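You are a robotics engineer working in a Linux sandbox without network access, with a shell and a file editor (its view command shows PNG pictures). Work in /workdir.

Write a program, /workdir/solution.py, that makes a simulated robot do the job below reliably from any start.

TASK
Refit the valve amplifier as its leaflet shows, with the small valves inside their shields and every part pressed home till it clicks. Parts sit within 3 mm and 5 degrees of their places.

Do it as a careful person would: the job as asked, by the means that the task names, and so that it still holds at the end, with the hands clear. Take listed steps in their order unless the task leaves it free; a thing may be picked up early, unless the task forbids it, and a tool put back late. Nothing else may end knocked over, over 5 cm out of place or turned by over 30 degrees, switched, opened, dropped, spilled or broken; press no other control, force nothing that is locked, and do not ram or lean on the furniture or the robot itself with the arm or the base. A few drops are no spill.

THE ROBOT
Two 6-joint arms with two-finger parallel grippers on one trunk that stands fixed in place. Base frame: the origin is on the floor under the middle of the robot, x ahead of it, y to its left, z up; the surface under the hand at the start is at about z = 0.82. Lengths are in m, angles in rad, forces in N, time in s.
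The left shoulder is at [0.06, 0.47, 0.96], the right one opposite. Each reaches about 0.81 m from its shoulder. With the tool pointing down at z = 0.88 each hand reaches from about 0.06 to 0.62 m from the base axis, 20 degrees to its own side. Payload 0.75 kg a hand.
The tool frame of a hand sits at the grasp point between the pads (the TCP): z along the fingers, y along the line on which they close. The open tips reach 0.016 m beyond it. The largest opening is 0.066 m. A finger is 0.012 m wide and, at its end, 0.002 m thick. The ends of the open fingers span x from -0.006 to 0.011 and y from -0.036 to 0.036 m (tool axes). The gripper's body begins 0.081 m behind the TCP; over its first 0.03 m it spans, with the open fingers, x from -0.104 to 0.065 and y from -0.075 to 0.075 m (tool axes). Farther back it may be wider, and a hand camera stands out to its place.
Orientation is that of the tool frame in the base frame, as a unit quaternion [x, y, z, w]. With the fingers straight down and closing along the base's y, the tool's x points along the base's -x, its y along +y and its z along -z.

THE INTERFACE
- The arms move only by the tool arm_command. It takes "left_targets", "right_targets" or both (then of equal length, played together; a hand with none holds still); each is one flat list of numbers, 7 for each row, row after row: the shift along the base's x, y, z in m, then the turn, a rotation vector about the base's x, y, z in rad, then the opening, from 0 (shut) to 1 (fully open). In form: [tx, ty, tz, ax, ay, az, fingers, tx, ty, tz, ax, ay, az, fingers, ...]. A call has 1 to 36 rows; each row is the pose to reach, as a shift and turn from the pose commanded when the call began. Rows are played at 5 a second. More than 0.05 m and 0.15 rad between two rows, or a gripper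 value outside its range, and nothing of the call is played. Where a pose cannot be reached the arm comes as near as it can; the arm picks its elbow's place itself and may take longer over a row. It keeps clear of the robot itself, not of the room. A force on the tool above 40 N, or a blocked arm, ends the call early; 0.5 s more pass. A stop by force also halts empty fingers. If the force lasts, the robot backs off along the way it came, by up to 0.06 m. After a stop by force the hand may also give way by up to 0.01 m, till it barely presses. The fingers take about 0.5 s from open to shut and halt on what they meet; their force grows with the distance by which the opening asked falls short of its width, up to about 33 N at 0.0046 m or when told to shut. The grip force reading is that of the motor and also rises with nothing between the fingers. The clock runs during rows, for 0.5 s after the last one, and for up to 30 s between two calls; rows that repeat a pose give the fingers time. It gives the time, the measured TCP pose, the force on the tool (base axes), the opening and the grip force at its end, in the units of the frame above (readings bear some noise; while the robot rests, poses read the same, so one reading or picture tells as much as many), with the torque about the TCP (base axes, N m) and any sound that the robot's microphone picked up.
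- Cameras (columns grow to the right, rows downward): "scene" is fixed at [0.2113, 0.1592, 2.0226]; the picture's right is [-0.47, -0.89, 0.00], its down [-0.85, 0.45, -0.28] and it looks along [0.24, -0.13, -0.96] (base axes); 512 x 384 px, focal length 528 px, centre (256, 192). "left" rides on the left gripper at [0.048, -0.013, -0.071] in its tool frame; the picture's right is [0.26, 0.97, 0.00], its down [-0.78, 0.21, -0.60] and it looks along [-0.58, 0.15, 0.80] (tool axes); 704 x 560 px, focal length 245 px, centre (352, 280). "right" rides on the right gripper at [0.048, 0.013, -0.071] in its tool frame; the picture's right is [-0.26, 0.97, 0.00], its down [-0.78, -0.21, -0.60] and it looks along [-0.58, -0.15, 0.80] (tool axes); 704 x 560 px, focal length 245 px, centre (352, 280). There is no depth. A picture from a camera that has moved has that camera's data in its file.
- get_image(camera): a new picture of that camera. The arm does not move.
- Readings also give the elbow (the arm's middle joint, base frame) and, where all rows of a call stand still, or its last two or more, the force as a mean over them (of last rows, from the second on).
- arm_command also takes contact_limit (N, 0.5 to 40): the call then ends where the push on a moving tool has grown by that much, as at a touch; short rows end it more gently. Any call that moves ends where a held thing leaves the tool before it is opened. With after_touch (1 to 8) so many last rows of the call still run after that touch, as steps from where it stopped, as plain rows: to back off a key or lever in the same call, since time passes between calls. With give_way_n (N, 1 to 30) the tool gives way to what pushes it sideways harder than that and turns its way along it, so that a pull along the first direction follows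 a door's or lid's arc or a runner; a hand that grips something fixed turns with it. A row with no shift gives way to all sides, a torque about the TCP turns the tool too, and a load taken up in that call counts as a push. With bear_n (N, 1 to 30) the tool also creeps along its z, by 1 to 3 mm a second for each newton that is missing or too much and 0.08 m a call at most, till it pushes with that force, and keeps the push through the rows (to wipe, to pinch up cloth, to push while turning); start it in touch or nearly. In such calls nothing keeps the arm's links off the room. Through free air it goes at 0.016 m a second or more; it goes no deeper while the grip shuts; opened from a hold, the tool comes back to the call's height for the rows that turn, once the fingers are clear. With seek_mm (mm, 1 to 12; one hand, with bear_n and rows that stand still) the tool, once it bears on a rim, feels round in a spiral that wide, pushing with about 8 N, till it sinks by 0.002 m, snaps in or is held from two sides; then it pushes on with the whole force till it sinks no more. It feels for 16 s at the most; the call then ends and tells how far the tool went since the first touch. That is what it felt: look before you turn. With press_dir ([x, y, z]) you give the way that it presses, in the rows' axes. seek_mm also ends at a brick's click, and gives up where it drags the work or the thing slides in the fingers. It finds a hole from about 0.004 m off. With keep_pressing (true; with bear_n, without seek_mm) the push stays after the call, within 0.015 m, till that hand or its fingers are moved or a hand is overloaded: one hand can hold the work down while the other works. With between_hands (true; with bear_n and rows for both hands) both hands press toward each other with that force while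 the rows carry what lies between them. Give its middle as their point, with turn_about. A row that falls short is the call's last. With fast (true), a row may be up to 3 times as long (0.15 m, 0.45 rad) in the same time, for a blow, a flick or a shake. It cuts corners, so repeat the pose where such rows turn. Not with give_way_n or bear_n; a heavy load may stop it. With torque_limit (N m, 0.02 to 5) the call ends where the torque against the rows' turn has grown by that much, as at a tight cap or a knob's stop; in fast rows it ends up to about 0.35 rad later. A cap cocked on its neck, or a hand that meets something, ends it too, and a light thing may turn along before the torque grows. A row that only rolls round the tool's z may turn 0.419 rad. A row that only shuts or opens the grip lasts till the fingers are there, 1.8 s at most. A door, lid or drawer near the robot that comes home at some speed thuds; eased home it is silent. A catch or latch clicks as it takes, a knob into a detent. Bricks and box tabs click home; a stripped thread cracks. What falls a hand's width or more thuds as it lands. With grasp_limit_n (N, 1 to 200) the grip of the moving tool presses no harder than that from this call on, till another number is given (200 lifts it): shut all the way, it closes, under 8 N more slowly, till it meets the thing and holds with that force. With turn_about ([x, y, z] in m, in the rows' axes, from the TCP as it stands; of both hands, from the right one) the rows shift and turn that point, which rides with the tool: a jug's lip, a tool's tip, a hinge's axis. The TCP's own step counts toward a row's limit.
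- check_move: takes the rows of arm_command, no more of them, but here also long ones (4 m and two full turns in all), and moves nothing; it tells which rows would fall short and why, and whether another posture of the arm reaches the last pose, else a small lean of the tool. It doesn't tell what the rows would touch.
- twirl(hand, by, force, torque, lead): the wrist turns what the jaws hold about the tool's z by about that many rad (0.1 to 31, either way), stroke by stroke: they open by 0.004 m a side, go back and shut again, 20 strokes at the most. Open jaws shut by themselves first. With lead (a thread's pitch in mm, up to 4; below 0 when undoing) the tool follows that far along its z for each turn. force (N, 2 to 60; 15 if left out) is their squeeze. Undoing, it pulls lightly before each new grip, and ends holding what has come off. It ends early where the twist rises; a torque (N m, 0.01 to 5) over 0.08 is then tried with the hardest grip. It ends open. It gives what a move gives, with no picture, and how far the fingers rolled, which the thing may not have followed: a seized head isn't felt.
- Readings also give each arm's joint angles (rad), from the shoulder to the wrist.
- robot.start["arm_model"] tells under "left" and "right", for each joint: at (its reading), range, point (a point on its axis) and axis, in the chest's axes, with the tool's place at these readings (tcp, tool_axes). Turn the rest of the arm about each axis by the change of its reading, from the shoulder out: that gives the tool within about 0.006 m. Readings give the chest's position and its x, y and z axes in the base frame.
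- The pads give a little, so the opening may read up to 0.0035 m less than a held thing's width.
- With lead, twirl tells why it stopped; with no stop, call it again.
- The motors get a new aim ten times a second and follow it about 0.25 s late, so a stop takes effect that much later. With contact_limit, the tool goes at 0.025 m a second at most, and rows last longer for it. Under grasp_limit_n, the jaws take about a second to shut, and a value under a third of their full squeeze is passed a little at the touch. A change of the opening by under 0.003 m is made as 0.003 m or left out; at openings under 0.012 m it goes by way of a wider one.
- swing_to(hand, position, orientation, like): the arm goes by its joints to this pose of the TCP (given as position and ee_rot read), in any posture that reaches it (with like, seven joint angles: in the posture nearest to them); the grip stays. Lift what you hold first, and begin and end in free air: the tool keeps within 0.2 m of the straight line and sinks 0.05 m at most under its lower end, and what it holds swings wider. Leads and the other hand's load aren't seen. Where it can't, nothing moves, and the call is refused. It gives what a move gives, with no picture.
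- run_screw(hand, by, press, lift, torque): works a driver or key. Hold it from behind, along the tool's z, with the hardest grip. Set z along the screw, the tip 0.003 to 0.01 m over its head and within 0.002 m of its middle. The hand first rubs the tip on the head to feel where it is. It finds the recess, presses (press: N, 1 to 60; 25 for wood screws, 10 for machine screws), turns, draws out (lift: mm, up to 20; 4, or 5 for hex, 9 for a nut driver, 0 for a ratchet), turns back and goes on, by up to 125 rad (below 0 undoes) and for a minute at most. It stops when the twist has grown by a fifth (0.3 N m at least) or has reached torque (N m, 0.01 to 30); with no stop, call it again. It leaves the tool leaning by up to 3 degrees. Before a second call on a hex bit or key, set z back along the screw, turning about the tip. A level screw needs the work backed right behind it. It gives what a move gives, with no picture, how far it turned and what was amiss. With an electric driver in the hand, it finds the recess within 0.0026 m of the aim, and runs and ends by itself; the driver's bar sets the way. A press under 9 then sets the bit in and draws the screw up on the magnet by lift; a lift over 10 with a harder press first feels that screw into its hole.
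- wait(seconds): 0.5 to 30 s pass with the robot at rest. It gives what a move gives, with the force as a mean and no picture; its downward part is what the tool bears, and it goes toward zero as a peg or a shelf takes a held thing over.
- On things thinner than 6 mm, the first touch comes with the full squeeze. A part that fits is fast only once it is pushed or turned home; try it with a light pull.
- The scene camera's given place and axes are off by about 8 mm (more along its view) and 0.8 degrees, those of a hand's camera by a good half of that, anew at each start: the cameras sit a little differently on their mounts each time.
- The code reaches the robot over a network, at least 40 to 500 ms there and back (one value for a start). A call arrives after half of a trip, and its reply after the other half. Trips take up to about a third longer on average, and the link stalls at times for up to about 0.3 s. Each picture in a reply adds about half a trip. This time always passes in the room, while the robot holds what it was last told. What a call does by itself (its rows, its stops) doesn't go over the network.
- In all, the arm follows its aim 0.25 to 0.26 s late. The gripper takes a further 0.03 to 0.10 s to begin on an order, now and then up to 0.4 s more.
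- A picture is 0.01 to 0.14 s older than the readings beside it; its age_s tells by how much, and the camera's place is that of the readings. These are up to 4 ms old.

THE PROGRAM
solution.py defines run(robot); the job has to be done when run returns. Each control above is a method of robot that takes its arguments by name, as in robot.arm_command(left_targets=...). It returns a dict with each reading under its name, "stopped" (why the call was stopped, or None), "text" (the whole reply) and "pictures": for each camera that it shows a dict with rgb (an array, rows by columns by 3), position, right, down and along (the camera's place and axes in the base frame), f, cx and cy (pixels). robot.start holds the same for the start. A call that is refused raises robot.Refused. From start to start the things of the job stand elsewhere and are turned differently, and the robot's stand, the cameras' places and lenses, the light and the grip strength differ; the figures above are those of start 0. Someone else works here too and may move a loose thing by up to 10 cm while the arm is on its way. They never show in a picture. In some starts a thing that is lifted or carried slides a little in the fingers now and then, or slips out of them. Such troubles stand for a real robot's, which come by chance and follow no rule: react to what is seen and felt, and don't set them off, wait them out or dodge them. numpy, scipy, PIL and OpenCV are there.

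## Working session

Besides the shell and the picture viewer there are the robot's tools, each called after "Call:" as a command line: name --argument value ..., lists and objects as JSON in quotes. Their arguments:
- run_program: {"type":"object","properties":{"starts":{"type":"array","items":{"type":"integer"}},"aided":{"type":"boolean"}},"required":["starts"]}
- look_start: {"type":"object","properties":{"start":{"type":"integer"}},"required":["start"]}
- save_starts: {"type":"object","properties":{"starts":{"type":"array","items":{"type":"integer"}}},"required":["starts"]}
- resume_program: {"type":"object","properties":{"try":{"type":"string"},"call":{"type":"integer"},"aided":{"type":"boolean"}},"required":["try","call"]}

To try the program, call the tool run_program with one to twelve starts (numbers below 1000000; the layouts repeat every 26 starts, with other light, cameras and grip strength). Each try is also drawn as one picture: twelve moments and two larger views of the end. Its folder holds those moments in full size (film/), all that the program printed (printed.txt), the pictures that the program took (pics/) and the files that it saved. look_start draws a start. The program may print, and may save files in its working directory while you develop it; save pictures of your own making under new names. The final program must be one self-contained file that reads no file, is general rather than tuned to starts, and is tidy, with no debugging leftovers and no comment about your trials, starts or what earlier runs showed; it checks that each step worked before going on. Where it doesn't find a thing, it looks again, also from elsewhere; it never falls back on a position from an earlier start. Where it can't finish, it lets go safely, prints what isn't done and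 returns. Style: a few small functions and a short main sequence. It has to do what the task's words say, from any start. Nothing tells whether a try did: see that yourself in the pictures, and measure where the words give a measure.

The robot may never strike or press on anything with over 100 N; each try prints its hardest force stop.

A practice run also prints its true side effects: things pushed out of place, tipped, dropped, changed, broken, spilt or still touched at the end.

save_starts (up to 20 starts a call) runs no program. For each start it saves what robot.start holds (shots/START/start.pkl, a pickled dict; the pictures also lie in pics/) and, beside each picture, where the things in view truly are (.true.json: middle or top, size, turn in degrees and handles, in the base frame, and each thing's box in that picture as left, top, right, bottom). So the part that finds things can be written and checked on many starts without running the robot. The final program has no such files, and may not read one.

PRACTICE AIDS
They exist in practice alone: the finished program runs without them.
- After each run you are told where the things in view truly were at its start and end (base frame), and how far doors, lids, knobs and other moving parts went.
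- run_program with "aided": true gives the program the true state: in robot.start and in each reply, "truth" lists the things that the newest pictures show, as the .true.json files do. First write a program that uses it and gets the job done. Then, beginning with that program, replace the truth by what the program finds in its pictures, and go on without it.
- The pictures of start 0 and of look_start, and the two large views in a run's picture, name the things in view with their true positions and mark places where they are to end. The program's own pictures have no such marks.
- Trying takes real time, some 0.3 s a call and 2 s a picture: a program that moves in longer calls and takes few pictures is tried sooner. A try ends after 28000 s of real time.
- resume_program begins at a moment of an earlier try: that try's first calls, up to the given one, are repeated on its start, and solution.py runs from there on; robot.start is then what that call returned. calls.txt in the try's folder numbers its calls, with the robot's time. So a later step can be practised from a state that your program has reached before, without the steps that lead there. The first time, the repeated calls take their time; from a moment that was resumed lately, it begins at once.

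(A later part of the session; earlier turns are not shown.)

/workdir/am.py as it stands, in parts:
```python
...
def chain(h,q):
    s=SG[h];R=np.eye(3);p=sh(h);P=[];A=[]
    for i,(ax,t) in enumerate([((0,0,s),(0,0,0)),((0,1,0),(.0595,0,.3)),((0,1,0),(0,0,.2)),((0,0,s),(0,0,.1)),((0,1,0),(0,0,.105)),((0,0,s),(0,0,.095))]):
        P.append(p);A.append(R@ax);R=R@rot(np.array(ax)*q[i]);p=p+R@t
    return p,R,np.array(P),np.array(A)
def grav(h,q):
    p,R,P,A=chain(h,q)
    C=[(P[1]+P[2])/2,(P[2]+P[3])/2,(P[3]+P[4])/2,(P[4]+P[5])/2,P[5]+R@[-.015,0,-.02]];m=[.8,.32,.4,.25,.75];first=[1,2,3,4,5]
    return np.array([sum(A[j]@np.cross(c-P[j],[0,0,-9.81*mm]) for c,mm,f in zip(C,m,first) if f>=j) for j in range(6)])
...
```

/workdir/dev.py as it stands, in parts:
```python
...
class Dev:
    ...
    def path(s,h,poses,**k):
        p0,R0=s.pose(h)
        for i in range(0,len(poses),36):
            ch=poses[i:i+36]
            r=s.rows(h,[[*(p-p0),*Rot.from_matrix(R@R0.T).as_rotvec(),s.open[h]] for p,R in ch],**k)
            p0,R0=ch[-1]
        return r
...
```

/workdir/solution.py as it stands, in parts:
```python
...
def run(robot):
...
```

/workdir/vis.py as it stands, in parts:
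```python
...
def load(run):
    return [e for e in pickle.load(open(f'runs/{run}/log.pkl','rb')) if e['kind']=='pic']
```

```bash
cd /workdir; cat > t.py <<'E'
from am import *
np.set_printoptions(precision=1,suppress=True,linewidth=170)
for run in('006_start16','006_start21'):
  L=pickle.load(open(f'runs/{run}/log.pkl','rb'))
  for h in('right','left'):
    def rd(e): return np.array(e[h+'_position']),Rot.from_quat(e[h+'_ee_rot']).as_matrix(),np.delete(e[h+'_joint angles'],2)
    D=[];p=None
    for i,e in enumerate(L):
        if e['hand']!=h: continue
        if e['kind']=='swing': p,R=e['p'],e['R']
        elif p is None: q=rd(e)[2];continue
        else: r=e['rows'][-1];p=p+r[:3];R=rot(r[3:6])@R
        pm,Rm,qm=rd(e);Q=ik(h,p,R)
        if i==1:p0=p;q=qm;q0=qm
        if not Q or e['stopped']: print('x',e['stopped']);continue
        qc=min(Q,key=lambda a:abs(a-qm).sum());_,_,P,A=chain(h,qm)
        tau=np.array([A[j]@(np.cross(pm-P[j],e[h+'_force'])+e[h+'_wrist_torque']) for j in range(6)])
        if i<82 and run[-1]=='6': print(i,'%.1f'%e['clock'],(p-p0)*1e3,(pm-p0)*1e3,((qc-q0)*1e3).round(),((qm-q0)*1e3).round())
        if i>82: D.append(np.r_[qc-qm,np.clip((qm-q)/.003,-1,1),grav(h,qm),tau])
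        q=qm
    D=np.array(D);print(run,h)
    for j in range(6):
        X=np.c_[D[:,6+j],D[:,12+j],np.ones(len(D))];c=np.linalg.lstsq(X,D[:,j],rcond=None)[0]
        X2=np.c_[D[:,18+j],D[:,12+j],np.ones(len(D))];c2=np.linalg.lstsq(X2,D[:,j],rcond=None)[0]
        print(j,c*1e3,'%.1f'%((X@c-D[:,j]).std()*1e3),c2*1e3,'%.1f'%((X2@c2-D[:,j]).std()*1e3),'tau*dir %.2f'%np.mean(D[:,18+j]*D[:,6+j]))
E
python t.py
```

```text
1 4.5 [0. 0. 0.] [-0.3 -2.6 -5.8] [  2.  -8.  -1.   2. -11.  -2.] [0. 0. 0. 0. 0. 0.]
2 5.5 [0. 0. 0.] [-0.3 -2.5 -7. ] [  2.  -8.  -1.   2. -11.  -2.] [0. 1. 0. 0. 0. 0.]
3 6.6 [0. 0. 0.] [-0.3 -2.5 -7. ] [  2.  -8.  -1.   2. -11.  -2.] [0. 1. 0. 0. 0. 0.]
4 7.7 [-1.8  2.4  0. ] [-1.2 -1.2 -7. ] [  9.  -8.  -1.  -6. -11.  11.] [ 3.  1.  0. -9.  0. 14.]
5 8.8 [-3.5  4.9  0. ] [-3.   1.4 -7.2] [ 16.  -8.  -1. -15. -10.  23.] [ 12.   3.   0. -16.   0.  25.]
6 9.8 [-5.3  7.3  0. ] [-4.7  3.7 -7.3] [ 24.  -8.  -1. -23. -10.  36.] [ 19.   3.   0. -25.   0.  37.]
7 10.9 [-7.1  9.7  0. ] [-6.2  5.9 -7.4] [ 31.  -8.  -2. -31. -10.  48.] [ 24.   3.   0. -32.   0.  49.]
8 12.0 [-8.8 12.1  0. ] [-8.   8.  -7.4] [ 38.  -7.  -2. -40.  -9.  61.] [ 31.   3.   0. -39.   0.  60.]
9 13.0 [-7.1  9.7  0. ] [-8.   8.1 -7.3] [ 31.  -8.  -2. -31. -10.  48.] [ 31.   3.   0. -39.   0.  60.]
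10 14.1 [-5.3  7.3  0. ] [-8.7  8.8 -7.5] [ 24.  -8.  -1. -23. -10.  36.] [ 31.   3.   2. -30.  -2.  48.]
11 15.2 [-3.5  4.9  0. ] [-7.   6.6 -7.6] [ 16.  -8.  -1. -15. -10.  23.] [ 24.   3.   2. -23.  -2.  37.]
12 16.2 [-1.8  2.4  0. ] [-5.3  4.5 -7.3] [  9.  -8.  -1.  -6. -11.  11.] [ 19.   3.   2. -14.  -2.  25.]
13 17.3 [0. 0. 0.] [-3.   1.5 -7.6] [  2.  -8.  -1.   2. -11.  -2.] [ 8.  1.  2. -4. -2. 11.]
14 18.4 [ 1.8 -2.4  0. ] [-1.3 -0.7 -7.2] [ -5.  -8.  -1.  11. -11. -14.] [ 1.  1.  2.  3. -4. -3.]
15 19.5 [ 3.5 -4.9  0. ] [ 0.2 -3.2 -7.4] [-13.  -8.  -1.  19. -10. -27.] [ -6.   1.   2.  10.  -4. -13.]
16 20.6 [ 5.3 -7.3  0. ] [ 1.7 -5.7 -8.5] [-20.  -8.  -1.  27. -10. -40.] [-11.   3.   2.  19.  -2. -26.]
17 21.7 [ 7.1 -9.7  0. ] [ 3.5 -8.4 -8.4] [-27.  -7.  -2.  36. -10. -52.] [-20.   3.   4.  29.  -2. -40.]
18 22.7 [ 5.3 -7.3  0. ] [ 3.7 -8.7 -8.5] [-20.  -8.  -1.  27. -10. -40.] [-20.   3.   4.  26.  -2. -38.]
19 23.8 [ 3.5 -4.9  0. ] [ 3.9 -8.9 -8.5] [-13.  -8.  -1.  19. -10. -27.] [-18.   3.   2.  15.   0. -24.]
20 24.8 [ 1.8 -2.4  0. ] [ 2.1 -6.2 -8.7] [ -5.  -8.  -1.  11. -11. -14.] [-11.   3.   2.   8.   0. -12.]
21 25.9 [0. 0. 0.] [ 0.5 -3.8 -8.7] [  2.  -8.  -1.   2. -11.  -2.] [-4.  3.  2.  0.  0.  0.]
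22 27.0 [0. 0. 3.] [-0.3 -4.5 -9.4] [  2. -11.  -7.   2.  -1.  -2.] [-4.  3.  2.  0.  5.  0.]
23 28.1 [0. 0. 6.] [-1.1 -5.  -9.7] [  2. -13. -14.   2.   8.  -2.] [-4.  3.  0.  0. 16.  0.]
24 29.2 [0. 0. 9.] [-0.9 -4.9 -8.5] [  2. -16. -21.   2.  17.  -2.] [-4.  3. -5.  0. 23.  0.]
25 30.2 [ 0.  0. 12.] [-0.7 -4.6 -6.5] [  2. -19. -27.   2.  26.  -2.] [ -4.   3. -12.   0.  31.   0.]
26 31.3 [ 0.  0. 15.] [-1.1 -4.9 -5.6] [  2. -21. -34.   2.  36.  -2.] [ -4.   3. -17.   0.  40.   0.]
27 32.4 [ 0.  0. 12.] [-0.5 -4.6 -5.4] [  2. -19. -27.   2.  26.  -2.] [ -4.   3. -17.   0.  37.   2.]
28 33.5 [0. 0. 9.] [ 0.5 -3.9 -4.2] [  2. -16. -21.   2.  17.  -2.] [ -4.   3. -17.   0.  30.   2.]
29 34.5 [0. 0. 6.] [ 1.8 -3.2 -3.8] [  2. -13. -14.   2.   8.  -2.] [ -4.   3. -16.   0.  19.   2.]
30 35.5 [0. 0. 3.] [ 0.9 -3.6 -6.9] [  2. -11.  -7.   2.  -1.  -2.] [-4.  3. -5. -2.  9.  2.]
31 36.6 [ 0.  0. -0.] [ 1.  -3.7 -7.6] [  2.  -8.  -1.   2. -11.  -2.] [-4.  3.  0. -2.  0.  4.]
32 37.7 [ 0.  0. -3.] [ 1.3 -3.9 -8.8] [  2.  -5.   5.   2. -20.  -2.] [-4.  3.  5. -2. -9.  4.]
33 38.7 [ 0.  0. -6.] [  1.   -3.3 -11.9] [  2.  -2.  12.   2. -29.  -2.] [ -4.   7.  12.   1. -19.   0.]
34 39.8 [ 0.  0. -9.] [  1.1  -3.4 -14.7] [  2.   1.  18.   2. -38.  -2.] [ -4.  10.  18.   1. -28.   0.]
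35 40.8 [  0.   0. -12.] [  1.1  -3.4 -17.5] [  2.   4.  24.   2. -47.  -2.] [ -4.  14.  21.   1. -37.   0.]
36 41.9 [ 0.  0. -9.] [  0.6  -3.6 -18. ] [  2.   1.  18.   2. -38.  -2.] [ -4.  14.  21.   3. -33.   0.]
37 43.0 [ 0.  0. -6.] [ -0.5  -4.2 -19. ] [  2.  -2.  12.   2. -29.  -2.] [ -4.  14.  21.   3. -25.   0.]
38 44.1 [ 0.  0. -3.] [ -1.6  -4.8 -19.7] [  2.  -5.   5.   2. -20.  -2.] [ -4.  14.  21.   3. -16.   0.]
39 45.1 [ 0.  0. -0.] [ -1.2  -4.8 -18.7] [  2.  -8.  -1.   2. -11.  -2.] [-4. 14. 16.  3. -7. -1.]
40 46.2 [ 2.4  1.8 -0. ] [  0.9  -3.2 -13. ] [  2.   2. -15.   2.  -6.  -2.] [-4. 14.  0.  5. -2. -1.]
41 47.3 [ 4.9  3.5 -0. ] [  3.2  -1.4 -12.2] [  2.  11. -29.   2.  -2.  -2.] [ -4.  21. -12.   5.   2.  -1.]
42 48.4 [ 7.3  5.3 -0. ] [  5.7   0.  -12.6] [  2.  21. -43.   2.   3.  -2.] [ -4.  29. -26.   3.   5.  -3.]
43 49.4 [ 9.7  7.1 -0. ] [  8.1   1.9 -12.5] [  2.  30. -57.   2.   7.  -2.] [ -4.  40. -40.   5.  10.  -3.]
44 50.5 [12.2  8.8 -0. ] [ 10.4   3.6 -12.8] [  2.  40. -71.   2.  12.  -2.] [ -4.  48. -54.   5.  14.  -3.]
45 51.6 [ 9.7  7.1 -0. ] [ 10.4   3.6 -12.8] [  2.  30. -57.   2.   7.  -2.] [ -4.  50. -54.   3.  16.  -3.]
46 52.6 [ 7.3  5.3 -0. ] [  8.7   2.3 -16.7] [  2.  21. -43.   2.   3.  -2.] [ -4.  50. -43.   3.  12.  -3.]
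47 53.6 [ 4.9  3.5 -0. ] [  6.3   0.8 -19. ] [  2.  11. -29.   2.  -2.  -2.] [ -4.  45. -30.   3.   9.  -1.]
48 54.7 [ 2.4  1.8 -0. ] [  4.3  -0.7 -18.1] [  2.   2. -15.   2.  -6.  -2.] [ -4.  35. -19.   3.   5.  -1.]
49 55.8 [ 0.  0. -0.] [  1.7  -2.4 -18.5] [  2.  -8.  -1.   2. -11.  -2.] [-4. 26. -3.  1.  0. -1.]
50 56.9 [-2.4 -1.8 -0. ] [ -0.8  -4.3 -18.7] [  2. -18.  13.   2. -15.  -2.] [-4. 15. 12.  1. -7.  0.]
51 57.9 [-4.9 -3.5 -0. ] [ -3.6  -6.  -17.8] [  2. -27.  26.   2. -19.  -2.] [-4.  5. 25.  1. -9.  0.]
52 59.0 [-7.3 -5.3 -0. ] [ -6.5  -7.9 -18. ] [  2. -37.  40.   2. -23.  -2.] [ -2.  -6.  42.   1. -14.   0.]
53 60.2 [-9.7 -7.1 -0. ] [ -8.7  -9.7 -18.2] [  2. -46.  53.   2. -27.  -2.] [ -2. -14.  54.   1. -18.   0.]
54 61.2 [-7.3 -5.3 -0. ] [ -8.9  -9.8 -18.4] [  2. -37.  40.   2. -23.  -2.] [ -2. -14.  54.   3. -18.   0.]
55 62.4 [-4.9 -3.5 -0. ] [ -7.3  -8.7 -14.9] [  2. -27.  26.   2. -19.  -2.] [ -4. -14.  46.   3. -14.   0.]
56 63.4 [-2.4 -1.8 -0. ] [ -5.1  -6.9 -11.6] [  2. -18.  13.   2. -15.  -2.] [ -4. -11.  32.   3. -11.  -1.]
57 64.5 [ 0.  0. -0.] [ -1.9  -4.7 -11.5] [  2.  -8.  -1.   2. -11.  -2.] [-4.  0. 16.  3. -5. -1.]
58 65.6 [ 0.  0. -0.] [ -2.6  -4.4 -11. ] [  2.  -2. -16.   2.  14.  -2.] [-4.  1.  9. 10.  9. -8.]
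59 66.7 [ 0.  0. -0.] [ -2.   -5.4 -11.8] [  2.   3. -31.   2.  38.  -2.] [ -4.  10. -10.   1.  37.  -3.]
60 67.7 [ 0.  0. -0.] [ -2.2  -5.  -11.4] [  2.   9. -46.   2.  62.  -2.] [ -4.  14. -21.   5.  54.  -5.]
61 68.8 [ 0.  0. -0.] [ -1.1  -4.2 -10.4] [  2.   3. -31.   2.  38.  -2.] [ -4.  14. -21.   5.  45.  -5.]
62 69.8 [ 0.  0. -0.] [ 1.  -2.8 -9.2] [  2.  -2. -16.   2.  14.  -2.] [ -4.  14. -19.   3.  26.  -5.]
63 70.9 [ 0.  0. -0.] [  1.3  -2.9 -12.3] [  2.  -8.  -1.   2. -11.  -2.] [-4. 14. -2.  1. -2. -5.]
64 72.0 [ 0.  0. -0.] [  0.8  -2.2 -16.1] [  2. -13.  14.   2. -35.  -2.] [ -4.  14.  14.   8. -26. -10.]
65 73.0 [ 0.  0. -0.] [  1.2  -3.2 -18. ] [  2. -19.  28.   2. -59.  -2.] [ -4.  14.  26.  -2. -42.  -1.]
66 74.1 [ 0.  0. -0.] [  1.7  -2.6 -18.1] [  2. -24.  42.   2. -83.  -2.] [ -4.   8.  40.  -2. -72.  -1.]
67 75.1 [ 0.  0. -0.] [ -1.3  -4.3 -19.7] [  2. -19.  28.   2. -59.  -2.] [ -4.   7.  44.   3. -56.  -6.]
68 76.2 [ 0.  0. -0.] [ -1.9  -4.6 -18.1] [  2. -13.  14.   2. -35.  -2.] [ -4.   7.  32.   3. -33.  -5.]
69 77.5 [ 0.  0. -0.] [ -2.6  -4.8 -16.6] [  2.  -8.  -1.   2. -11.  -2.] [ -4.   7.  21.   6. -12. -10.]
70 78.5 [ 0.  0. -0.] [ -3.6  -3.3 -16.1] [ -3.  -8.  -1.  25. -10. -36.] [ -4.   7.  19.  24.  -9. -36.]
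71 79.6 [ 0.  0. -0.] [ -4.8  -0.4 -15. ] [ -7.  -8.  -1.  48. -10. -70.] [ -4.   7.  18.  52.  -9. -75.]
72 80.7 [ 0.  0. -0.] [ -4.8  -0.3 -14.7] [ -12.   -8.   -2.   70.   -8. -104.] [  -7.    7.   18.   68.   -9. -101.]
73 81.7 [ 0.  0. -0.] [ -4.3  -0.8 -14.7] [ -7.  -8.  -1.  48. -10. -70.] [ -7.   7.  18.  61. -11. -85.]
74 82.8 [ 0.  0. -0.] [ -2.8  -3.5 -14.3] [ -3.  -8.  -1.  25. -10. -36.] [ -7.   7.  14.  33.  -4. -48.]
75 83.9 [ 0.  0. -0.] [ -0.8  -5.8 -14. ] [  2.  -8.  -1.   2. -11.  -2.] [-6.  7. 14.  0. -5. -3.]
76 85.0 [ 0.  0. -0.] [ -0.5  -5.5 -13.7] [  7.  -8.  -1. -21. -10.  32.] [ -2.   7.  12. -14.  -7.  21.]
77 86.1 [ 0.  0. -0.] [ -0.7  -5.1 -13.6] [ 11.  -8.  -1. -43. -10.  66.] [  3.   7.  12. -39.  -9.  56.]
78 87.1 [ 0.  0. -0.] [ -0.8  -4.3 -13.4] [ 16.  -7.  -2. -66.  -8. 100.] [ 10.   7.  12. -62.  -9.  88.]
79 88.2 [ 0.  0. -0.] [ -2.4  -3.4 -14.2] [ 11.  -8.  -1. -43. -10.  66.] [ 10.   7.  12. -46.  -4.  69.]
80 89.2 [ 0.  0. -0.] [ -3.   -1.6 -13.5] [  7.  -8.  -1. -21. -10.  32.] [ 10.   7.  12. -27.  -7.  39.]
81 90.3 [ 0.  0. -0.] [ -5.1   0.8 -13.5] [  2.  -8.  -1.   2. -11.  -2.] [ 8.  7. 11.  3. -2. -3.]
x None
006_start16 right
0 [5.7 0.  0.3] 3.0 [-1.5  0.   0.5] 6.1 tau*dir -0.09
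1 [10.7 -3.1  3.5] 3.9 [  2.7  -1.2 -11.6] 10.2 tau*dir -0.02
2 [ 7.7 -4.   8. ] 3.8 [-4.3 -3.3  4.5] 3.9 tau*dir -1.49
3 [  2.6 -16.1   0.5] 4.2 [  5.  -20.8   0.5] 4.6 tau*dir 0.07
4 [  2.6 -11.5   2.3] 2.9 [  0.2 -16.1   4.2] 3.8 tau*dir 0.19
5 [   4.7 -324.2    1.5] 4.8 [  -43.  -1280.4     1.3] 5.6 tau*dir -0.03
006_start16 left
0 [ 3.1  0.  -0.2] 3.6 [-5.3  0.   0.3] 4.0 tau*dir -0.16
1 [11.1 -2.7  2.7] 5.0 [10.2 -2.  -3.9] 8.2 tau*dir 0.40
2 [ 10.    1.3 -18.4] 4.5 [-4.7 -4.7  9.6] 4.4 tau*dir -1.93
3 [  2.2 -14.   -0.2] 3.2 [  7.3 -15.7  -0.1] 3.5 tau*dir 0.11
4 [ 2.3 -7.9  1.2] 3.8 [ 1.3 -7.2  0.6] 4.1 tau*dir 0.41
5 [    5.3 -1196.1     0.7] 3.8 [  -87.4 -1256.      1. ] 4.1 tau*dir -0.05
x None
006_start21 right
0 [ 4.8  0.  -1. ] 3.2 [-2.1  0.  -0.7] 5.4 tau*dir -0.07
1 [11.5 -3.2  5.2] 4.2 [  2.9  -1.2 -10.7] 10.9 tau*dir -0.02
2 [ 8.3 -1.9 -2.8] 5.2 [-4.3 -1.3 -6.2] 5.0 tau*dir -1.65
3 [ 4.6 -7.2  1.3] 3.1 [  8.8 -15.6   1.3] 4.6 tau*dir 0.07
4 [  1.3 -13.    3.3] 3.9 [ -0.2 -15.4   4.2] 4.1 tau*dir 0.23
5 [  7.9 362.2   0.3] 3.1 [ -84.1 -854.3   -0.3] 4.8 tau*dir -0.05
006_start21 left
0 [5.3 0.  0.1] 3.2 [-4.5  0.   0.8] 5.4 tau*dir -0.21
1 [10.8 -2.6  2.3] 4.7 [10.7 -1.3 -8.3] 8.2 tau*dir 0.28
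2 [ 8.6 -9.4 29.7] 4.7 [ -4.4 -14.8  55.1] 4.8 tau*dir -1.78
3 [  2.  -18.6  -0.7] 3.4 [  4.5 -21.1  -0.6] 3.8 tau*dir 0.06
4 [  1.7 -12.8   3.8] 3.6 [  0.7 -12.7   3.5] 3.8 tau*dir 0.40
5 [    4.4 -1239.6     1.5] 4.7 [  -66.9 -1551.9     1.4] 5.5 tau*dir -0.04
```

```bash
cd /workdir; mkdir -p src; cat > src/a_geom.py <<'E'
import itertools

import cv2
import numpy as np
from scipy.ndimage import map_coordinates, maximum_filter
from scipy.optimize import least_squares
from scipy.spatial.transform import Rotation

MM = 1e-3
UP = np.array([0.0, 0.0, 1.0])
TABLE, BOARD, DECK, RING_TOP = 0.82, 0.838, 0.86, 0.87


# ---------------------------------------------------------------- geometry

def rot(vector):
    return Rotation.from_rotvec(vector).as_matrix()


def rotvec(matrix):
    return Rotation.from_matrix(matrix).as_rotvec()


def rot_y(a):
    c, s = np.cos(a), np.sin(a)
    return np.array([[c, 0, s], [0, 1, 0], [-s, 0, c]])


def rot_z(a):
    c, s = np.cos(a), np.sin(a)
    return np.array([[c, -s, 0], [s, c, 0], [0, 0, 1]])


def unit(v):
    return v / np.maximum(np.linalg.norm(v, axis=-1, keepdims=True), 1e-12)


def heading(v):
    return np.arctan2(v[1], v[0])


def tool_axes(head, lean):
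    """The tool with its jaws level, leaning from straight down toward a heading."""
    return rot_z(head) @ rot_y(np.pi - lean)


class Camera:
    """A pinhole camera with its picture."""

    def __init__(self, place, axes, focal, rgb):
        self.place, self.axes, self.focal, self.rgb = np.asarray(place, float), axes, focal, rgb
        self.middle = (np.array(rgb.shape[1::-1]) - 1) / 2

    @classmethod
    def of(cls, picture):
        axes = np.array([picture["right"], picture["down"], picture["along"]]).T
        return cls(picture["position"], rot(rotvec(axes)), picture["f"], picture["rgb"])

    def pixel(self, points):
        v = (points - self.place) @ self.axes
        return v[..., :2] / np.maximum(v[..., 2:], 1e-3) * self.focal + self.middle

    def ray(self, pixels):
        v = (np.asarray(pixels, float) - self.middle) / self.focal
        return np.concatenate([v, np.ones(v.shape[:-1] + (1,))], -1) @ self.axes.T

    def on_plane(self, pixels, z):
        d = self.ray(pixels)
        return self.place + d * ((z - self.place[2]) / d[..., 2:])

    def moved(self, turn, shift):
        return Camera(self.place + shift, rot(turn) @ self.axes, self.focal, self.rgb)

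    def sample(self, image, points):
        """The image's values where a two-dimensional array of points is seen."""
        uv = self.pixel(points).astype(np.float32)
        return cv2.remap(image, uv[..., 0], uv[..., 1], cv2.INTER_LINEAR)


def level_grid(corner, shape, z, step=MM):
    i, j = np.indices(shape)
    return np.stack([corner[0] + i * step, corner[1] + j * step, np.full(shape, z)], -1)
E
cat > src/b_arm.py <<'E'


# ---------------------------------------------------------------- the arms

JOINT_RANGE = np.array([[-3.0, 3.0], [-1.75, 1.2], [0.3, 3.0], [-3.0, 3.0], [-1.8, 2.15], [-3.0, 3.0]])
LINKS = np.array([[0, 0, 0], [0.0595, 0, 0.3], [0, 0, 0.2], [0, 0, 0.1], [0, 0, 0.105], [0, 0, 0.095]])
LINK_MASS = np.array([0, 0.8, 0.32, 0.4, 0.25, 0.75])
FRICTION = np.array([0.0045, 0.011, 0.008, 0.003, 0.002, 0.005])
SAG = np.array([0, 0.0026, 0.002, 0.015, 0.006, 0])
MAX_OPENING = 0.066


class Arm:
    """One arm. Joint angles are true ones: the readings plus the calibrated offsets."""

    def __init__(self, robot, name):
        self.robot, self.name, self.reply = robot, name, robot.start
        self.side = 1 if name == "right" else -1
        self.shoulder = np.array([0.06, -0.47 * self.side, 0.96])
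        self.offsets, self.mount = np.zeros(6), np.zeros(6)
        self.opening = MAX_OPENING
        self.slack = np.zeros(6)
        self.aim = self.joints + self.sag(self.joints)

    def chain(self, q):
        """The tool's place and axes, and a point on and the direction of each joint's axis."""
        place, axes, points, directions = self.shoulder, np.eye(3), [], []
        for i, angle in enumerate(q):
            pitch = i in (1, 2, 4)
            points.append(place)
            directions.append(axes[:, 1] if pitch else axes[:, 2] * self.side)
            axes = axes @ (rot_y(angle) if pitch else rot_z(angle * self.side))
            place = place + axes @ LINKS[i]
        return place, axes, np.array(points), np.array(directions)

    def forward(self, q):
        return self.chain(q)[:2]

    def inverse(self, place, axes):
        """The joint angles of a tool pose with the elbow up and the wrist bent down, or None."""
        wrist = place - 0.2 * axes[:, 2] - self.shoulder
        upper, crank = np.hypot(0.0595, 0.3), np.arctan2(0.0595, 0.3)
        cosine = (wrist @ wrist - upper ** 2 - 0.09) / (0.6 * upper)
        if abs(cosine) > 1:
            return None
        bend, turn = np.arccos(cosine), heading(wrist)
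        raised = (np.arctan2(np.hypot(*wrist[:2]), wrist[2])
                  - np.arctan2(0.3 * np.sin(bend), upper + 0.3 * cosine))
        m = (rot_z(turn) @ rot_y(raised + bend)).T @ axes
        q = np.array([turn * self.side, raised - crank, bend + crank, heading(m[:, 2]) * self.side,
                      np.arccos(np.clip(m[2, 2], -1, 1)), np.arctan2(m[2, 1], -m[2, 0]) * self.side])
        return q if np.all((q > JOINT_RANGE[:, 0]) & (q < JOINT_RANGE[:, 1])) else None

    def sag(self, q):
        """How far the motors have to aim beyond q to carry the arm's weight."""
        place, _, points, directions = self.chain(q)
        middles = (points + np.vstack([points[1:], points[5]])) / 2
        moments = [np.cross(LINK_MASS[j:] @ (middles[j:] - points[j]), 9.81 * UP) for j in range(6)]
        return SAG * np.sum(moments * directions, axis=1)

    @property
    def joints(self):
        return np.delete(self.reply[self.name + "_joint angles"], 2) + self.offsets

    @property
    def width(self):
        return self.reply[self.name + "_grip_width"]

    @property
    def pose(self):
        q = self.joints
        place, axes = self.forward(q)
        return place + self.reply[self.name + "_position"] - self.forward(q - self.offsets)[0], axes

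    def true_camera(self, camera, readings, offsets, mount):
        """Where a camera truly is, given where the motors' readings put it."""
        read_place, read_axes = self.forward(readings)
        place, axes = self.forward(readings + offsets)
        local = read_axes.T @ (camera.place - read_place) + mount[3:]
        return Camera(place + axes @ local, axes @ rot(mount[:3]) @ read_axes.T @ camera.axes,
                      camera.focal, camera.rgb)

    def play(self, aims, **options):
        """Sends the motors through these aims, a row each."""
        for first in range(0, len(aims), 36):
            part, before, last_aim = aims[first:first + 36], self.joints, self.aim
            place0, axes0 = self.forward(self.aim - self.offsets)
            rows = []
            for q in part:
                place, axes = self.forward(q - self.offsets)
                rows += [*(place - place0), *rotvec(axes @ axes0.T), self.opening / MAX_OPENING]
            self.reply = self.robot.arm_command(**{self.name + "_targets": [float(x) for x in rows]}, **options)
            self.aim = part[-1]
            moved = self.joints - before
            self.slack = np.where(abs(moved) > 0.0025, np.sign(moved),
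                                  np.clip(self.slack + (self.aim - last_aim) / FRICTION, -1, 1))
            if self.reply["stopped"]:
                self.aim = self.joints + self.sag(self.joints)
                break
        return self.reply

    def paced(self, aims, step):
        """The way from the present aim through these, in rows of at most this length."""
        rows, last = [], self.aim
        for q in aims:
            poses = [self.forward(last + (q - last) * t) for t in np.linspace(0, 1, 7)]
            size = max(max(np.linalg.norm(b[0] - a[0]) / step, np.linalg.norm(rotvec(b[1] @ a[1].T)) / (3.2 * step))
                       for a, b in zip(poses, poses[1:]))
            count = int(max(6 * size, abs(q - last).max() / 0.2)) + 1
            rows += [last + (q - last) * (k + 1) / count for k in range(count)]
            last = q
        return rows

    def move(self, way, step=0.04):
        """Goes through a list of joint angles, making up for sag and friction."""
        aims, last, slack = [], self.joints, self.slack
        for q in way:
            slack = np.where(abs(q - last) > 0.002, np.sign(q - last), slack)
            aims.append(q + self.sag(q) + FRICTION * slack)
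            last = q
        rows = self.paced(aims, step)
        return self.play(rows + rows[-1:])

    def settle(self, q, tolerance=0.8 * MM, tries=6, point=np.zeros(3)):
        """Nudges the joints till a point of the tool is where it would be at q."""
        place, axes = self.forward(q)
        for _ in range(tries):
            now_place, now_axes = self.pose
            miss = np.linalg.norm(place - now_place + (axes - now_axes) @ point)
            if miss < tolerance and np.linalg.norm(rotvec(axes @ now_axes.T)) < 0.012:
                return True
            error = q - self.joints
            error[abs(error) < [0.0009, 0.0009, 0.0012, 0.003, 0.003, 0.005]] = 0
            self.play([self.aim + error + 0.8 * FRICTION * (np.sign(error) - self.slack) * (error != 0)] * 2)
        return False

    def sync(self):
        """Tells the motors their aim outright, as it is unknown at first and after a stop."""
        q = self.joints + self.sag(self.joints) - self.offsets
        place, axes = self.forward(q)
        self.reply = self.robot.swing_to(hand=self.name, position=place.tolist(), like=np.insert(q, 2, 0).tolist(),
                                         orientation=Rotation.from_matrix(axes).as_quat().tolist())
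        self.aim, self.slack = q + self.offsets, np.zeros(6)

    def grip(self, opening, **options):
        self.opening = float(np.clip(opening, 0, MAX_OPENING))
        return self.play([self.aim] * 2, **options)

    def picture(self):
        return Camera.of(self.robot.get_image(camera=self.name)["pictures"][self.name])

    def look(self):
        return self.true_camera(self.picture(), self.joints - self.offsets, self.offsets, self.mount)
E
cat > src/c_calib.py <<'E'


# ---------------------------------------------------------------- the chassis, which also calibrates the arms

# The ceramic sockets in the chassis's frame: x, y, outer and inner radius.
RINGS = MM * np.array([[45.3, 25.3, 15.5, 10.3], [45.3, -41.0, 15.5, 10.3], [-9.2, -21.0, 15.5, 10.3],
                       [-9.2, -90.8, 15.5, 10.3], [-9.2, 108.0, 10.6, 7.0], [-9.2, 48.5, 10.6, 7.0],
                       [-58.8, 108.0, 10.6, 7.0]])


def on_chassis(chassis, points):
    """Points of the chassis's frame in the base frame; chassis is its x, y and turn."""
    return np.asarray(points) @ rot_z(chassis[2]).T + [chassis[0], chassis[1], 0]


def ring_tops(chassis):
    return on_chassis(chassis, np.c_[RINGS[:, :2], np.full(len(RINGS), RING_TOP)])


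def ring_candidates(camera, middle, span):
    """Bright rings in a square of the sockets' plane: place (as x + iy), whether large, and likeness."""
    corner, size = np.asarray(middle[:2]) - span / 2, int(span / MM)
    red = camera.sample(camera.rgb[..., 0].astype(np.float32), level_grid(corner, (size, size), RING_TOP))
    red += 8 * (np.indices(red.shape).sum(0) % 2).astype(np.float32)
    found = []
    for large, (outer, inner) in enumerate(RINGS[[-1, 0], 2:] / MM):
        n = int(outer + 3)
        r = np.hypot(*np.mgrid[-n:n + 1, -n:n + 1])
        pattern = np.where(r < inner, 0, np.where(r < outer, 1, 0.4)).astype(np.float32)
        match = cv2.matchTemplate(red, cv2.GaussianBlur(pattern, (0, 0), 1.2), cv2.TM_CCOEFF_NORMED)
        for i, j in np.argwhere((match == maximum_filter(match, 11)) & (match > 0.45)):
            found.append((complex(*(corner + (np.array([i, j]) + n) * MM)), large, match[i, j]))
    return sorted(found, key=lambda f: -f[2])[:30]


def match_rings(camera, middle, span=0.44):
    """Which sockets are seen, and roughly at which pixels; None if their pattern is not there."""
    found = ring_candidates(camera, middle, span)
    if len(found) < 5:
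        return None
    places, large, likeness = map(np.array, zip(*found))
    model, same = RINGS[:, 0] + 1j * RINGS[:, 1], large == (RINGS[:, 2:3] > 0.012)
    best, match = 0, None
    for a, b in itertools.combinations(range(len(RINGS)), 2):
        for i, j in itertools.product(np.flatnonzero(same[a]), np.flatnonzero(same[b])):
            scale = (places[i] - places[j]) / (model[a] - model[b])
            if abs(scale - 1) > 0.35:
                continue
            gaps = abs((places[i] + scale * (model - model[a]))[:, None] - places) + ~same
            nearest, gaps = gaps.argmin(1), gaps.min(1)
            score = likeness[nearest] @ np.clip(1 - (gaps / 0.012) ** 2, 0, 1)
            if score > best:
                best, match = score, (gaps < 0.012, places[nearest])
    if match is None or match[0].sum() < 5:
        return None
    seen, places = match
    return seen, camera.pixel(np.c_[places.real, places.imag, np.full(len(places), RING_TOP)])


def find_edges(image, pixels, normals, reach):
    """Along each normal: how far off the steepest fall of the image lies, and how steep it is."""
    steps = np.arange(-reach - 1, reach + 1.01, 0.25)
    at = pixels[:, None] + normals[:, None] * steps[:, None]
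    values = map_coordinates(image, [at[..., 1], at[..., 0]], order=1, cval=np.nan)
    fall = np.nan_to_num(values[:, :-8] - values[:, 8:])
    peak, height = fall.argmax(1), fall.max(1)
    weight = np.clip(fall - 0.7 * height[:, None], 0, None) * (abs(np.arange(fall.shape[1]) - peak[:, None]) < 8)
    inside = (peak > 0) & (peak < fall.shape[1] - 1)
    return weight @ steps[4:-4] / (weight.sum(1) + 1e-9), height * inside


def ring_pixel(camera, red, top, radii):
    """The exact pixel of a socket's middle from its two rims, or None."""
    angles = np.linspace(0, 2 * np.pi, 24, endpoint=False)
    out = np.c_[np.cos(angles), np.sin(angles), 0 * angles]
    rim, away = top + np.vstack([out * radii[0], out * radii[1]]), np.vstack([out, -out])
    pixels = camera.pixel(rim)
    normals = unit(camera.pixel(rim + 1e-4 * np.cross(away, UP)) - pixels)[:, ::-1] * [1, -1]
    normals *= np.sign(np.sum((camera.pixel(rim + 1e-4 * away) - pixels) * normals, 1))[:, None]
    design = np.c_[normals, np.repeat(np.eye(2), len(out), 0)]
    fit = np.zeros(4)
    for reach in (3, 2):
        offset, height = find_edges(red, pixels + fit[:2], normals, reach)
        offset += normals @ fit[:2]
        weight = 1.0 * (height > 12)
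        for _ in range(4):
            fit = np.linalg.solve(design.T * weight @ design + 1e-3 * np.eye(4), design.T * weight @ offset)
            weight = (height > 12) / (1 + ((design @ fit - offset) / 0.5) ** 2)
    return camera.pixel(top) + fit[:2] if weight.mean() > 0.62 else None


def sight_rings(camera, chassis, which):
    """Pairs of a socket's number and its pixel, for a camera whose pose is about right."""
    red = cv2.GaussianBlur(camera.rgb[..., 0].astype(np.float32), (0, 0), 0.7)
    pixels = [(k, ring_pixel(camera, red, ring_tops(chassis)[k], RINGS[k, 2:])) for k in which]
    return [(k, pixel) for k, pixel in pixels if pixel is not None]


def search_rings(camera, chassis):
    """The same for a camera whose pose is some degrees and centimetres off."""
    match = match_rings(camera, chassis)
    if match is None:
        return []
    seen, pixels = match

    def misfit(d):
        gaps = camera.moved(d[:3], d[3:]).pixel(ring_tops(chassis)[seen]) - pixels[seen]
        return np.r_[gaps.ravel(), 15 * d[:3], 50 * d[3:]]

    d = least_squares(misfit, np.zeros(6), loss="soft_l1").x
    return sight_rings(camera.moved(d[:3], d[3:]), chassis, np.flatnonzero(seen))


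def fit_calibration(arms, chassis, sightings):
    """Sets the arms' joint offsets and camera mounts from the sightings, and gives the chassis's pose."""
    spread = np.tile([0.03] * 6 + [0.005] * 3 + [0.005] * 3, len(arms))

    def misfit(x):
        tops, gaps = ring_tops(x[:3]), [x[3:] / spread * 0.5, x[2:3] * 10]
        for arm, camera, readings, rings in sightings:
            own = x[3:].reshape(-1, 12)[arms.index(arm)]
            which, pixels = map(np.array, zip(*rings))
            gap = arm.true_camera(camera, readings, own[:6], own[6:]).pixel(tops[which]) - pixels
            gaps.append((gap - 0.7 * gap.mean(0)).ravel() * 2)
        return np.concatenate(gaps)

    x = np.concatenate([chassis] + [np.r_[arm.offsets, arm.mount] for arm in arms])
    x = least_squares(misfit, least_squares(misfit, x, x_scale=0.01).x, loss="soft_l1", x_scale=0.01).x
    for arm, own in zip(arms, x[3:].reshape(-1, 12)):
        arm.aim = arm.aim + own[:6] - arm.offsets
        arm.offsets, arm.mount = own[:6], own[6:]
    return x[:3], misfit(x)
E
cat > build.py <<'E'
import glob,sys
def source(upto='z'):
    return ''.join(open(f).read() for f in sorted(glob.glob('/workdir/src/*.py')) if f.split('/')[-1][0]<=upto)
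if __name__=='__main__':
    open('/workdir/core.py','w').write(source())
E
python build.py
cat > t.py <<'E'
from core import *
import pickle,time
np.set_printoptions(precision=2,suppress=True,linewidth=170)
class R: pass
for run in('005_start16','005_start21'):
    r=R();r.start=pickle.load(open(f'shots/{run[-2:]}/start.pkl','rb'));arms=[Arm(r,'left'),Arm(r,'right')]
    L=[e for e in pickle.load(open(f'runs/{run}/log.pkl','rb')) if e['kind']=='pic'];S=[];c=np.array([.58,0,0]);t=time.time()
    for e in L:
        cam=Camera.of(e['pic']);g=search_rings(cam,c)
        S.append((arms[e['cam']=='right'],cam,np.delete(e['state'][e['cam']+'_joint angles'],2),g))
    print([len(s[3]) for s in S],time.time()-t);S=[s for s in S if s[3]]
    for sub in(S,S[::2],S[1::2]):
        c2,m=fit_calibration(arms,c,sub);print(c2*1e3,m[25:].std(),time.time()-t)
        for a in arms:print(np.degrees(a.offsets),np.degrees(a.mount[:3]),a.mount[3:]*1e3)
for s in range(28):
    S=pickle.load(open(f'shots/{s}/start.pkl','rb'));cam=Camera.of(S['pictures']['scene']);m=match_rings(cam,(.58,0),.7)
    print(s,None if m is None else (m[0].sum(),(cam.on_plane(m[1],.87)[m[0],:2]-RINGS[m[0],:2]).mean(0)),end='; ')
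E
python t.py
```

```text
[6, 7, 7, 7, 7, 6, 7, 7, 6, 6, 7, 5, 6, 5, 5, 7, 7, 7, 7, 6, 7, 7, 7, 7, 7, 5, 6, 7, 6, 7, 7, 7] 1.1278808116912842
[578.67  -9.87  -9.87] 0.34424392465373843 2.21974778175354
[ 1.23  0.28 -0.11 -1.59 -1.12 -1.43] [0.3  0.09 0.04] [-4.33  3.14  2.93]
[-1.83  0.24 -0.38  3.03  2.88  0.12] [-0.27  0.06  0.01] [-5.48 -2.61  3.53]
[579.12  -9.43  -8.99] 0.3276551478210834 2.6888883113861084
[ 1.18  0.31 -0.15 -1.6  -1.1  -1.41] [0.27 0.09 0.04] [-4.27  2.96  2.82]
[-1.86  0.29 -0.52  3.11  2.91  0.  ] [-0.3   0.07  0.01] [-5.29 -2.85  4.11]
[578.63  -9.15  -7.56] 0.334970187330517 3.169705390930176
[ 1.21  0.23 -0.07 -1.57 -1.1  -1.4 ] [0.25 0.03 0.03] [-3.84  3.23  3.08]
[-1.75  0.17 -0.22  2.99  2.74  0.09] [-0.26  0.15  0.  ] [-6.33 -2.66  3.43]
[6, 7, 7, 7, 6, 7, 7, 7, 7, 7, 7, 6, 7, 6, 7, 7, 7, 7, 7, 6, 7, 7, 7, 7, 7, 6, 7, 6, 7, 7, 7, 7] 1.1156058311462402
[581.76  -7.81  -4.61] 0.2556743225638348 2.111457347869873
[ 0.89  0.36 -0.23 -1.6  -0.81  1.43] [-0.23  0.45 -0.03] [ 4.57 -0.83 -5.63]
[-0.55  0.21 -0.09  0.9   0.44  1.02] [0.   0.21 0.02] [ 3.17  2.62 -1.36]
[582.72  -8.2   -7.08] 0.24691043480018504 2.538769245147705
[ 0.85  0.36 -0.21 -1.61 -0.89  1.28] [-0.12  0.45 -0.03] [ 4.09 -0.18 -5.05]
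[-0.63  0.23 -0.17  0.93  0.44  1.04] [0.03 0.2  0.03] [ 3.22  2.59 -0.92]
[581.09  -6.34  -0.55] 0.22836906603197912 2.9751482009887695
[ 0.86  0.38 -0.26 -1.57 -0.71  1.54] [-0.3   0.33 -0.04] [ 5.8  -0.89 -6.19]
[-0.44  0.16  0.01  0.89  0.34  0.92] [-0.03  0.29  0.02] [ 2.56  2.55 -1.3 ]
0 (np.int64(7), array([ 0.59, -0.03])); 1 (np.int64(7), array([ 0.57, -0.01])); 2 (np.int64(6), array([0.6, 0.1])); 3 (np.int64(7), array([ 0.58, -0.13])); 4 (np.int64(7), array([ 0.57, -0.01])); 5 (np.int64(7), array([0.6 , 0.01])); 6 (np.int64(7), array([ 0.58, -0.03])); 7 (np.int64(7), array([ 0.55, -0.02])); 8 (np.int64(7), array([ 0.6 , -0.01])); 9 (np.int64(7), array([ 0.6 , -0.06])); 10 (np.int64(7), array([ 0.59, -0.02])); 11 (np.int64(7), array([ 0.57, -0.04])); 12 (np.int64(7), array([ 0.59, -0.03])); 13 (np.int64(7), array([ 0.58, -0.12])); 14 (np.int64(7), array([ 0.57, -0.11])); 15 (np.int64(7), array([0.58, 0.  ])); 16 (np.int64(7), array([0.56, 0.  ])); 17 (np.int64(7), array([ 0.58, -0.1 ])); 18 (np.int64(7), array([ 0.59, -0.01])); 19 (np.int64(7), array([0.59, 0.07])); 20 (np.int64(7), array([ 0.58, -0.01])); 21 (np.int64(7), array([0.56, 0.  ])); 22 (np.int64(7), array([ 0.58, -0.11])); 23 (np.int64(7), array([ 0.59, -0.06])); 24 (np.int64(7), array([ 0.59, -0.01])); 25 (np.int64(7), array([ 0.61, -0.13])); 26 (np.int64(7), array([0.55, 0.  ])); 27 (np.int64(7), array([ 0.57, -0.  ])); 
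```

```bash
cd /workdir; cat >> src/c_calib.py <<'E'


def gaze(arm, place, target, rise=0.2, roll=0.0):
    """Joint angles that hold the tool at a place with the target in the clear part of its picture."""
    d = np.asarray(target) - place
    lean = np.arctan2(np.hypot(d[0], d[1]), -d[2]) - rise
    return arm.inverse(np.asarray(place, float), tool_axes(heading(d), lean) @ rot_z(roll))


def calibration_view(arm, chassis, reach, aside, height, rise, roll):
    middle = on_chassis(chassis, [0, 0, RING_TOP])
    way = heading(middle - arm.shoulder) + aside * arm.side
    place = np.r_[arm.shoulder[:2] + reach * np.array([np.cos(way), np.sin(way)]), height]
    return gaze(arm, place, middle, rise, roll * arm.side)
E
python build.py; cat > t.py <<'E'
from core import *
import pickle
np.set_printoptions(precision=2,suppress=True,linewidth=170)
class R: pass
r=R();r.start=pickle.load(open(f'shots/0/start.pkl','rb'));A=Arm(r,'right');rng=np.random.default_rng(0)
P=Camera.of(r.start['pictures']['right']);p0,R0=A.pose;loc=R0.T@(P.place-p0);Rl=R0.T@P.axes
def cam(q):
    p,Rr=A.forward(q);return Camera(p+Rr@loc,Rr@Rl,P.focal,P.rgb)
def vis(uv): return (uv[:,0]>15)&(uv[:,0]<690)&(uv[:,1]>15)&((uv[:,1]<190)|((uv[:,0]>290)&(uv[:,0]<430)&(uv[:,1]<400)))
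def J(q,c):
    C=cam(q);uv=C.pixel(ring_tops(c));v=vis(uv)
    if v.sum()<6 : return None
    d=C.place-ring_tops(c).mean(0)
    if d[2]/np.linalg.norm(d)<.5: return None
    def f(x): 
        g=A.true_camera(C,q,x[:6],x[6:12]).pixel(ring_tops(c+x[12:]))[v];return (g-.8*g.mean(0)).ravel()/.25
    return np.stack([(f(np.eye(15)[i]*1e-5)-f(np.zeros(15)))/1e-5 for i in range(15)],1)
cs=[np.array([.58,y,0]) for y in(-.105,-.005,.095)]
cand=[]
while len(cand)<400:
    v=np.round([rng.uniform(.42,.7),rng.uniform(-.3,.35),rng.uniform(.99,1.1),rng.uniform(-.1,.5),rng.uniform(-.6,.6)],2)
    Q=[calibration_view(A,c,*v) for c in cs]
    if any(q is None or q[4]<.25 or abs(q[3])>1.7 or abs(q[5])>2.3 or q[2]<.45 for q in Q): continue
    if any(A.forward(q)[0][0]>.62 for q in Q): continue
    Js=[J(q,c) for q,c in zip(Q,cs)]
    if any(j is None for j in Js): continue
    cand.append((v,[j.T@j for j in Js],Q))
W=[]
for c in cs:
  w=[]
  while len(w)<60:
    p=np.array([rng.uniform(.38,.65),c[1]+rng.uniform(-.45,.1),.87]);q=A.inverse(p,tool_axes(heading(p-A.shoulder)+rng.uniform(-.8,.8),rng.uniform(-.3,1)))
    if q is None: continue
    f=lambda x:rot_z(-x[14])@(A.forward(q+x[:6])[0]-[*(c+x[12:])[:2],0])
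    w.append(np.stack([(f(np.eye(15)[i]*1e-5)-f(np.zeros(15)))/1e-5 for i in range(15)],1))
  w=np.concatenate(w);W.append(w.T@w/60)
H0=np.diag(1/np.array([.03]*6+[.005]*6+[.02,.02,.02])**2)
def cost(S): return np.mean([np.trace(np.linalg.inv(H0+sum(cand[i][1][k] for i in S))@W[k]) for k in range(3)])**.5*1e3
S=[]
for n in range(8):
    S.append(min(range(400),key=lambda i:cost(S+[i])+1e3*(i in S)));print(n,cost(S))
for it in range(2):
  for n in range(8):
    S[n]=min(range(400),key=lambda i:cost(S[:n]+S[n+1:]+[i])+1e3*(i in S[:n]+S[n+1:]))
print(cost(S))
for i in sorted(S,key=lambda i:cand[i][0][1]):print(list(map(float,cand[i][0])),cand[i][2][1])
E
python t.py
```

```text
0 9.897973947241484
1 5.479915122916925
2 2.2099409063553934
3 1.7136849970939367
4 1.4108407873635025
5 1.2205383805282048
6 1.097686123838432
7 1.0218347291922165
1.016842495960579
[0.55, -0.26, 1.08, 0.06, 0.58] [ 0.24  0.46  1.03  0.7   1.38 -0.65]
[0.56, -0.23, 1.09, -0.08, -0.44] [ 0.26  0.47  1.02  0.76  1.34 -1.67]
[0.53, -0.23, 1.05, 0.5, -0.42] [ 0.39  0.45  1.02  0.3   1.45 -1.35]
[0.53, -0.21, 1.07, 0.47, -0.54] [ 0.42  0.47  0.9   0.26  1.54 -1.38]
[0.59, -0.04, 1.02, -0.09, 0.49] [0.62 0.38 1.35 0.32 0.74 0.  ]
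[0.57, -0.0, 1.04, -0.06, -0.45] [ 0.73  0.29  1.41  0.    0.74 -0.45]
[0.49, 0.08, 1.08, -0.08, 0.55] [ 0.93 -0.03  1.78 -0.51  0.62  1.23]
[0.55, 0.29, 1.08, 0.15, 0.48] [ 1.24  0.52  0.9  -0.65  1.49  1.71]
```

```bash
cd /workdir; cat >> src/c_calib.py <<'E'


# Reach, angle aside and height of the tool, and its rise and roll: postures that tell the offsets apart.
CALIBRATION_VIEWS = [(0.53, -0.23, 1.05, 0.5, -0.42), (0.56, -0.23, 1.09, -0.08, -0.44),
                     (0.57, 0.0, 1.04, -0.06, -0.45), (0.55, -0.26, 1.08, 0.06, 0.58),
                     (0.59, -0.04, 1.02, -0.09, 0.49), (0.49, 0.08, 1.08, -0.08, 0.55),
                     (0.55, 0.29, 1.08, 0.15, 0.48), (0.53, 0.2, 1.04, 0.3, -0.2)]


def rest_joints(arm):
    place = arm.shoulder + [0.26, -0.04 * arm.side, 0.12]
    return arm.inverse(place, tool_axes(0, 0.1))


def calibrate(arms, chassis):
    sightings = []
    for arm in arms:
        arm.sync()
        arm.move([rest_joints(arm)])
    for arm in arms:
        for view in CALIBRATION_VIEWS:
            q = calibration_view(arm, chassis, *view)
            if q is not None:
                arm.move([q])
                camera = arm.picture()
                rings = search_rings(camera, chassis)
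                if len(rings) >= 4:
                    sightings.append((arm, camera, arm.joints - arm.offsets, rings))
        arm.move([rest_joints(arm)])
    return fit_calibration(arms, chassis, sightings)[0], sightings


def find_chassis(camera):
    match = match_rings(camera, (0.55, 0.0), 0.7)
    if match is None:
        return None
    seen, pixels = match
    return np.r_[np.median((camera.on_plane(pixels, RING_TOP)[:, :2] - RINGS[:, :2])[seen], 0), 0]
E
python build.py
cat > harness.py <<'E'
import os
os.environ['OPENBLAS_NUM_THREADS']='1'
import pickle,time,json,glob,numpy as np,cv2
cv2.setNumThreads(1)
np.set_printoptions(precision=2,suppress=True,linewidth=170)
class Logged:
    """wraps the robot and writes each call to log.pkl"""
    def __init__(s,robot): s._r=robot;s.start=robot.start;s.Refused=robot.Refused;s.f=open('log.pkl','wb');s.n=0;s.np=0;s.truth=robot.start.get('truth');s.state=None
    def note(s,kind,**k): pickle.dump(dict(kind=kind,n=s.n,np=s.np,**k),s.f);s.f.flush()
    def __getattr__(s,name):
        def call(**k):
            s.n+=1;r=getattr(s._r,name)(**k);d={a:b for a,b in r.items() if a!='pictures'}
            if 'clock' in r: s.state={a:b for a,b in d.items() if a not in('truth','text')}
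            if r.get('pictures'): s.np+=1;d['pic']={a:b for a,b in r['pictures'][k['camera']].items() if a!='rgb'};d['state']=s.state
            if r.get('truth'): s.truth=r['truth']
            s.note(name,args=k,r=d);return r
        return call
def read(run):
    L=[];f=open(f'/workdir/runs/{run}/log.pkl','rb')
    try:
        while 1:L.append(pickle.load(f))
    except (EOFError,pickle.UnpicklingError): pass
    F=[x for x in sorted(glob.glob(f'/workdir/runs/{run}/pics/*.png'),key=lambda x:int(x.split('/')[-1].split('_')[0])) if '/000_' not in x]
    for e,x in zip([e for e in L if e['kind']=='get_image'],F): e['file']=x
    return L
def rgb(e): return np.ascontiguousarray(cv2.imread(e['file'])[:,:,::-1])
def things(start):
    T={}
    for c in ['scene','left','right']:
        for t in json.load(open(f'/workdir/shots/{start%26}/pics/000_{c}.true.json'))['things']:
            if 'size' in t: T[(t['name'],tuple(t['centre']))]=t
    return list(T.values())
def which_start(): return int(os.getcwd().split('start')[-1].split('_')[0])
E
cat > solution.py <<'E'
import sys; sys.path.insert(0,'/workdir')
from harness import *
from core import *
def run(robot):
    robot=Logged(robot);t0=time.time();st=which_start()
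    arms=L,R=[Arm(robot,'left'),Arm(robot,'right')]
    c,S=calibrate(arms,find_chassis(Camera.of(robot.start['pictures']['scene'])))
    robot.note('cal',c=c,cal={a.name:(a.offsets,a.mount) for a in arms});print(c,len(S),time.time()-t0)
    def snap(a,q,tag):
        if q is None: print('none',tag);return
        a.move([q]);a.picture();robot.note('tag',tag=tag)
    if st==16:
        L.move([L.inverse(np.array([.36,.1,1.05]),tool_axes(-.9,.5))])
        for lean,roll,op in[(1.57,0,66),(1.57,1.57,66),(1.57,1.57,20),(1.57,.8,66),(1.57,-.8,66),(1.57,-1.57,66),(1.57,2.4,66),(1.57,2.95,66)]:
            q=L.inverse(np.array([.38,.02,.96]),tool_axes(-1.0,lean))
            if q is None: q=L.forward(L.joints);q=None
            qq=np.array([.95,.55,1.75,0,-.73,roll]);L.move([qq]);L.grip(op*MM)
            p,A=L.pose;tgt=p-.07*A[:,2]
            for pl in[(.36,-.08,1.12),(.3,-.03,1.13)]:
                snap(R,gaze(R,np.array(pl),tgt,.1),('grip',roll,op))
        R.move([rest_joints(R)]);L.move([L.inverse(np.array([.3,.2,1.05]),tool_axes(-.9,.3))]);L.move([rest_joints(L)])
    else:
      for a in arms:
        for t in things(st):
            p=np.array(t['centre'])
            if not any(w in t['name'] for w in('valve','knob','jewel','capac')) or 'board' in t['name'] or (p[1]>0)!=(a is L): continue
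            if t['tilt']==0 and st!=19: continue
            for dz,back,da in[(.125,.0,0),(.105,.07,-.7),(.105,.07,.7)]:
                hd=heading(p-a.shoulder)+da
                for lean in(-.1,.1,.3,.5,.7):
                    pl=np.r_[p[:2]-(back+.1*max(0,lean)*(back==0))*np.array([np.cos(hd),np.sin(hd)]),.82+dz+.01*(a is L)]
                    q=a.inverse(pl,tool_axes(hd,lean+back*4))
                    if q is not None and q[4]>.25: break
                if q is None: continue
                snap(a,q,t)
        a.move([rest_joints(a)])
    print(time.time()-t0)
E
```

```text
(no output)
```

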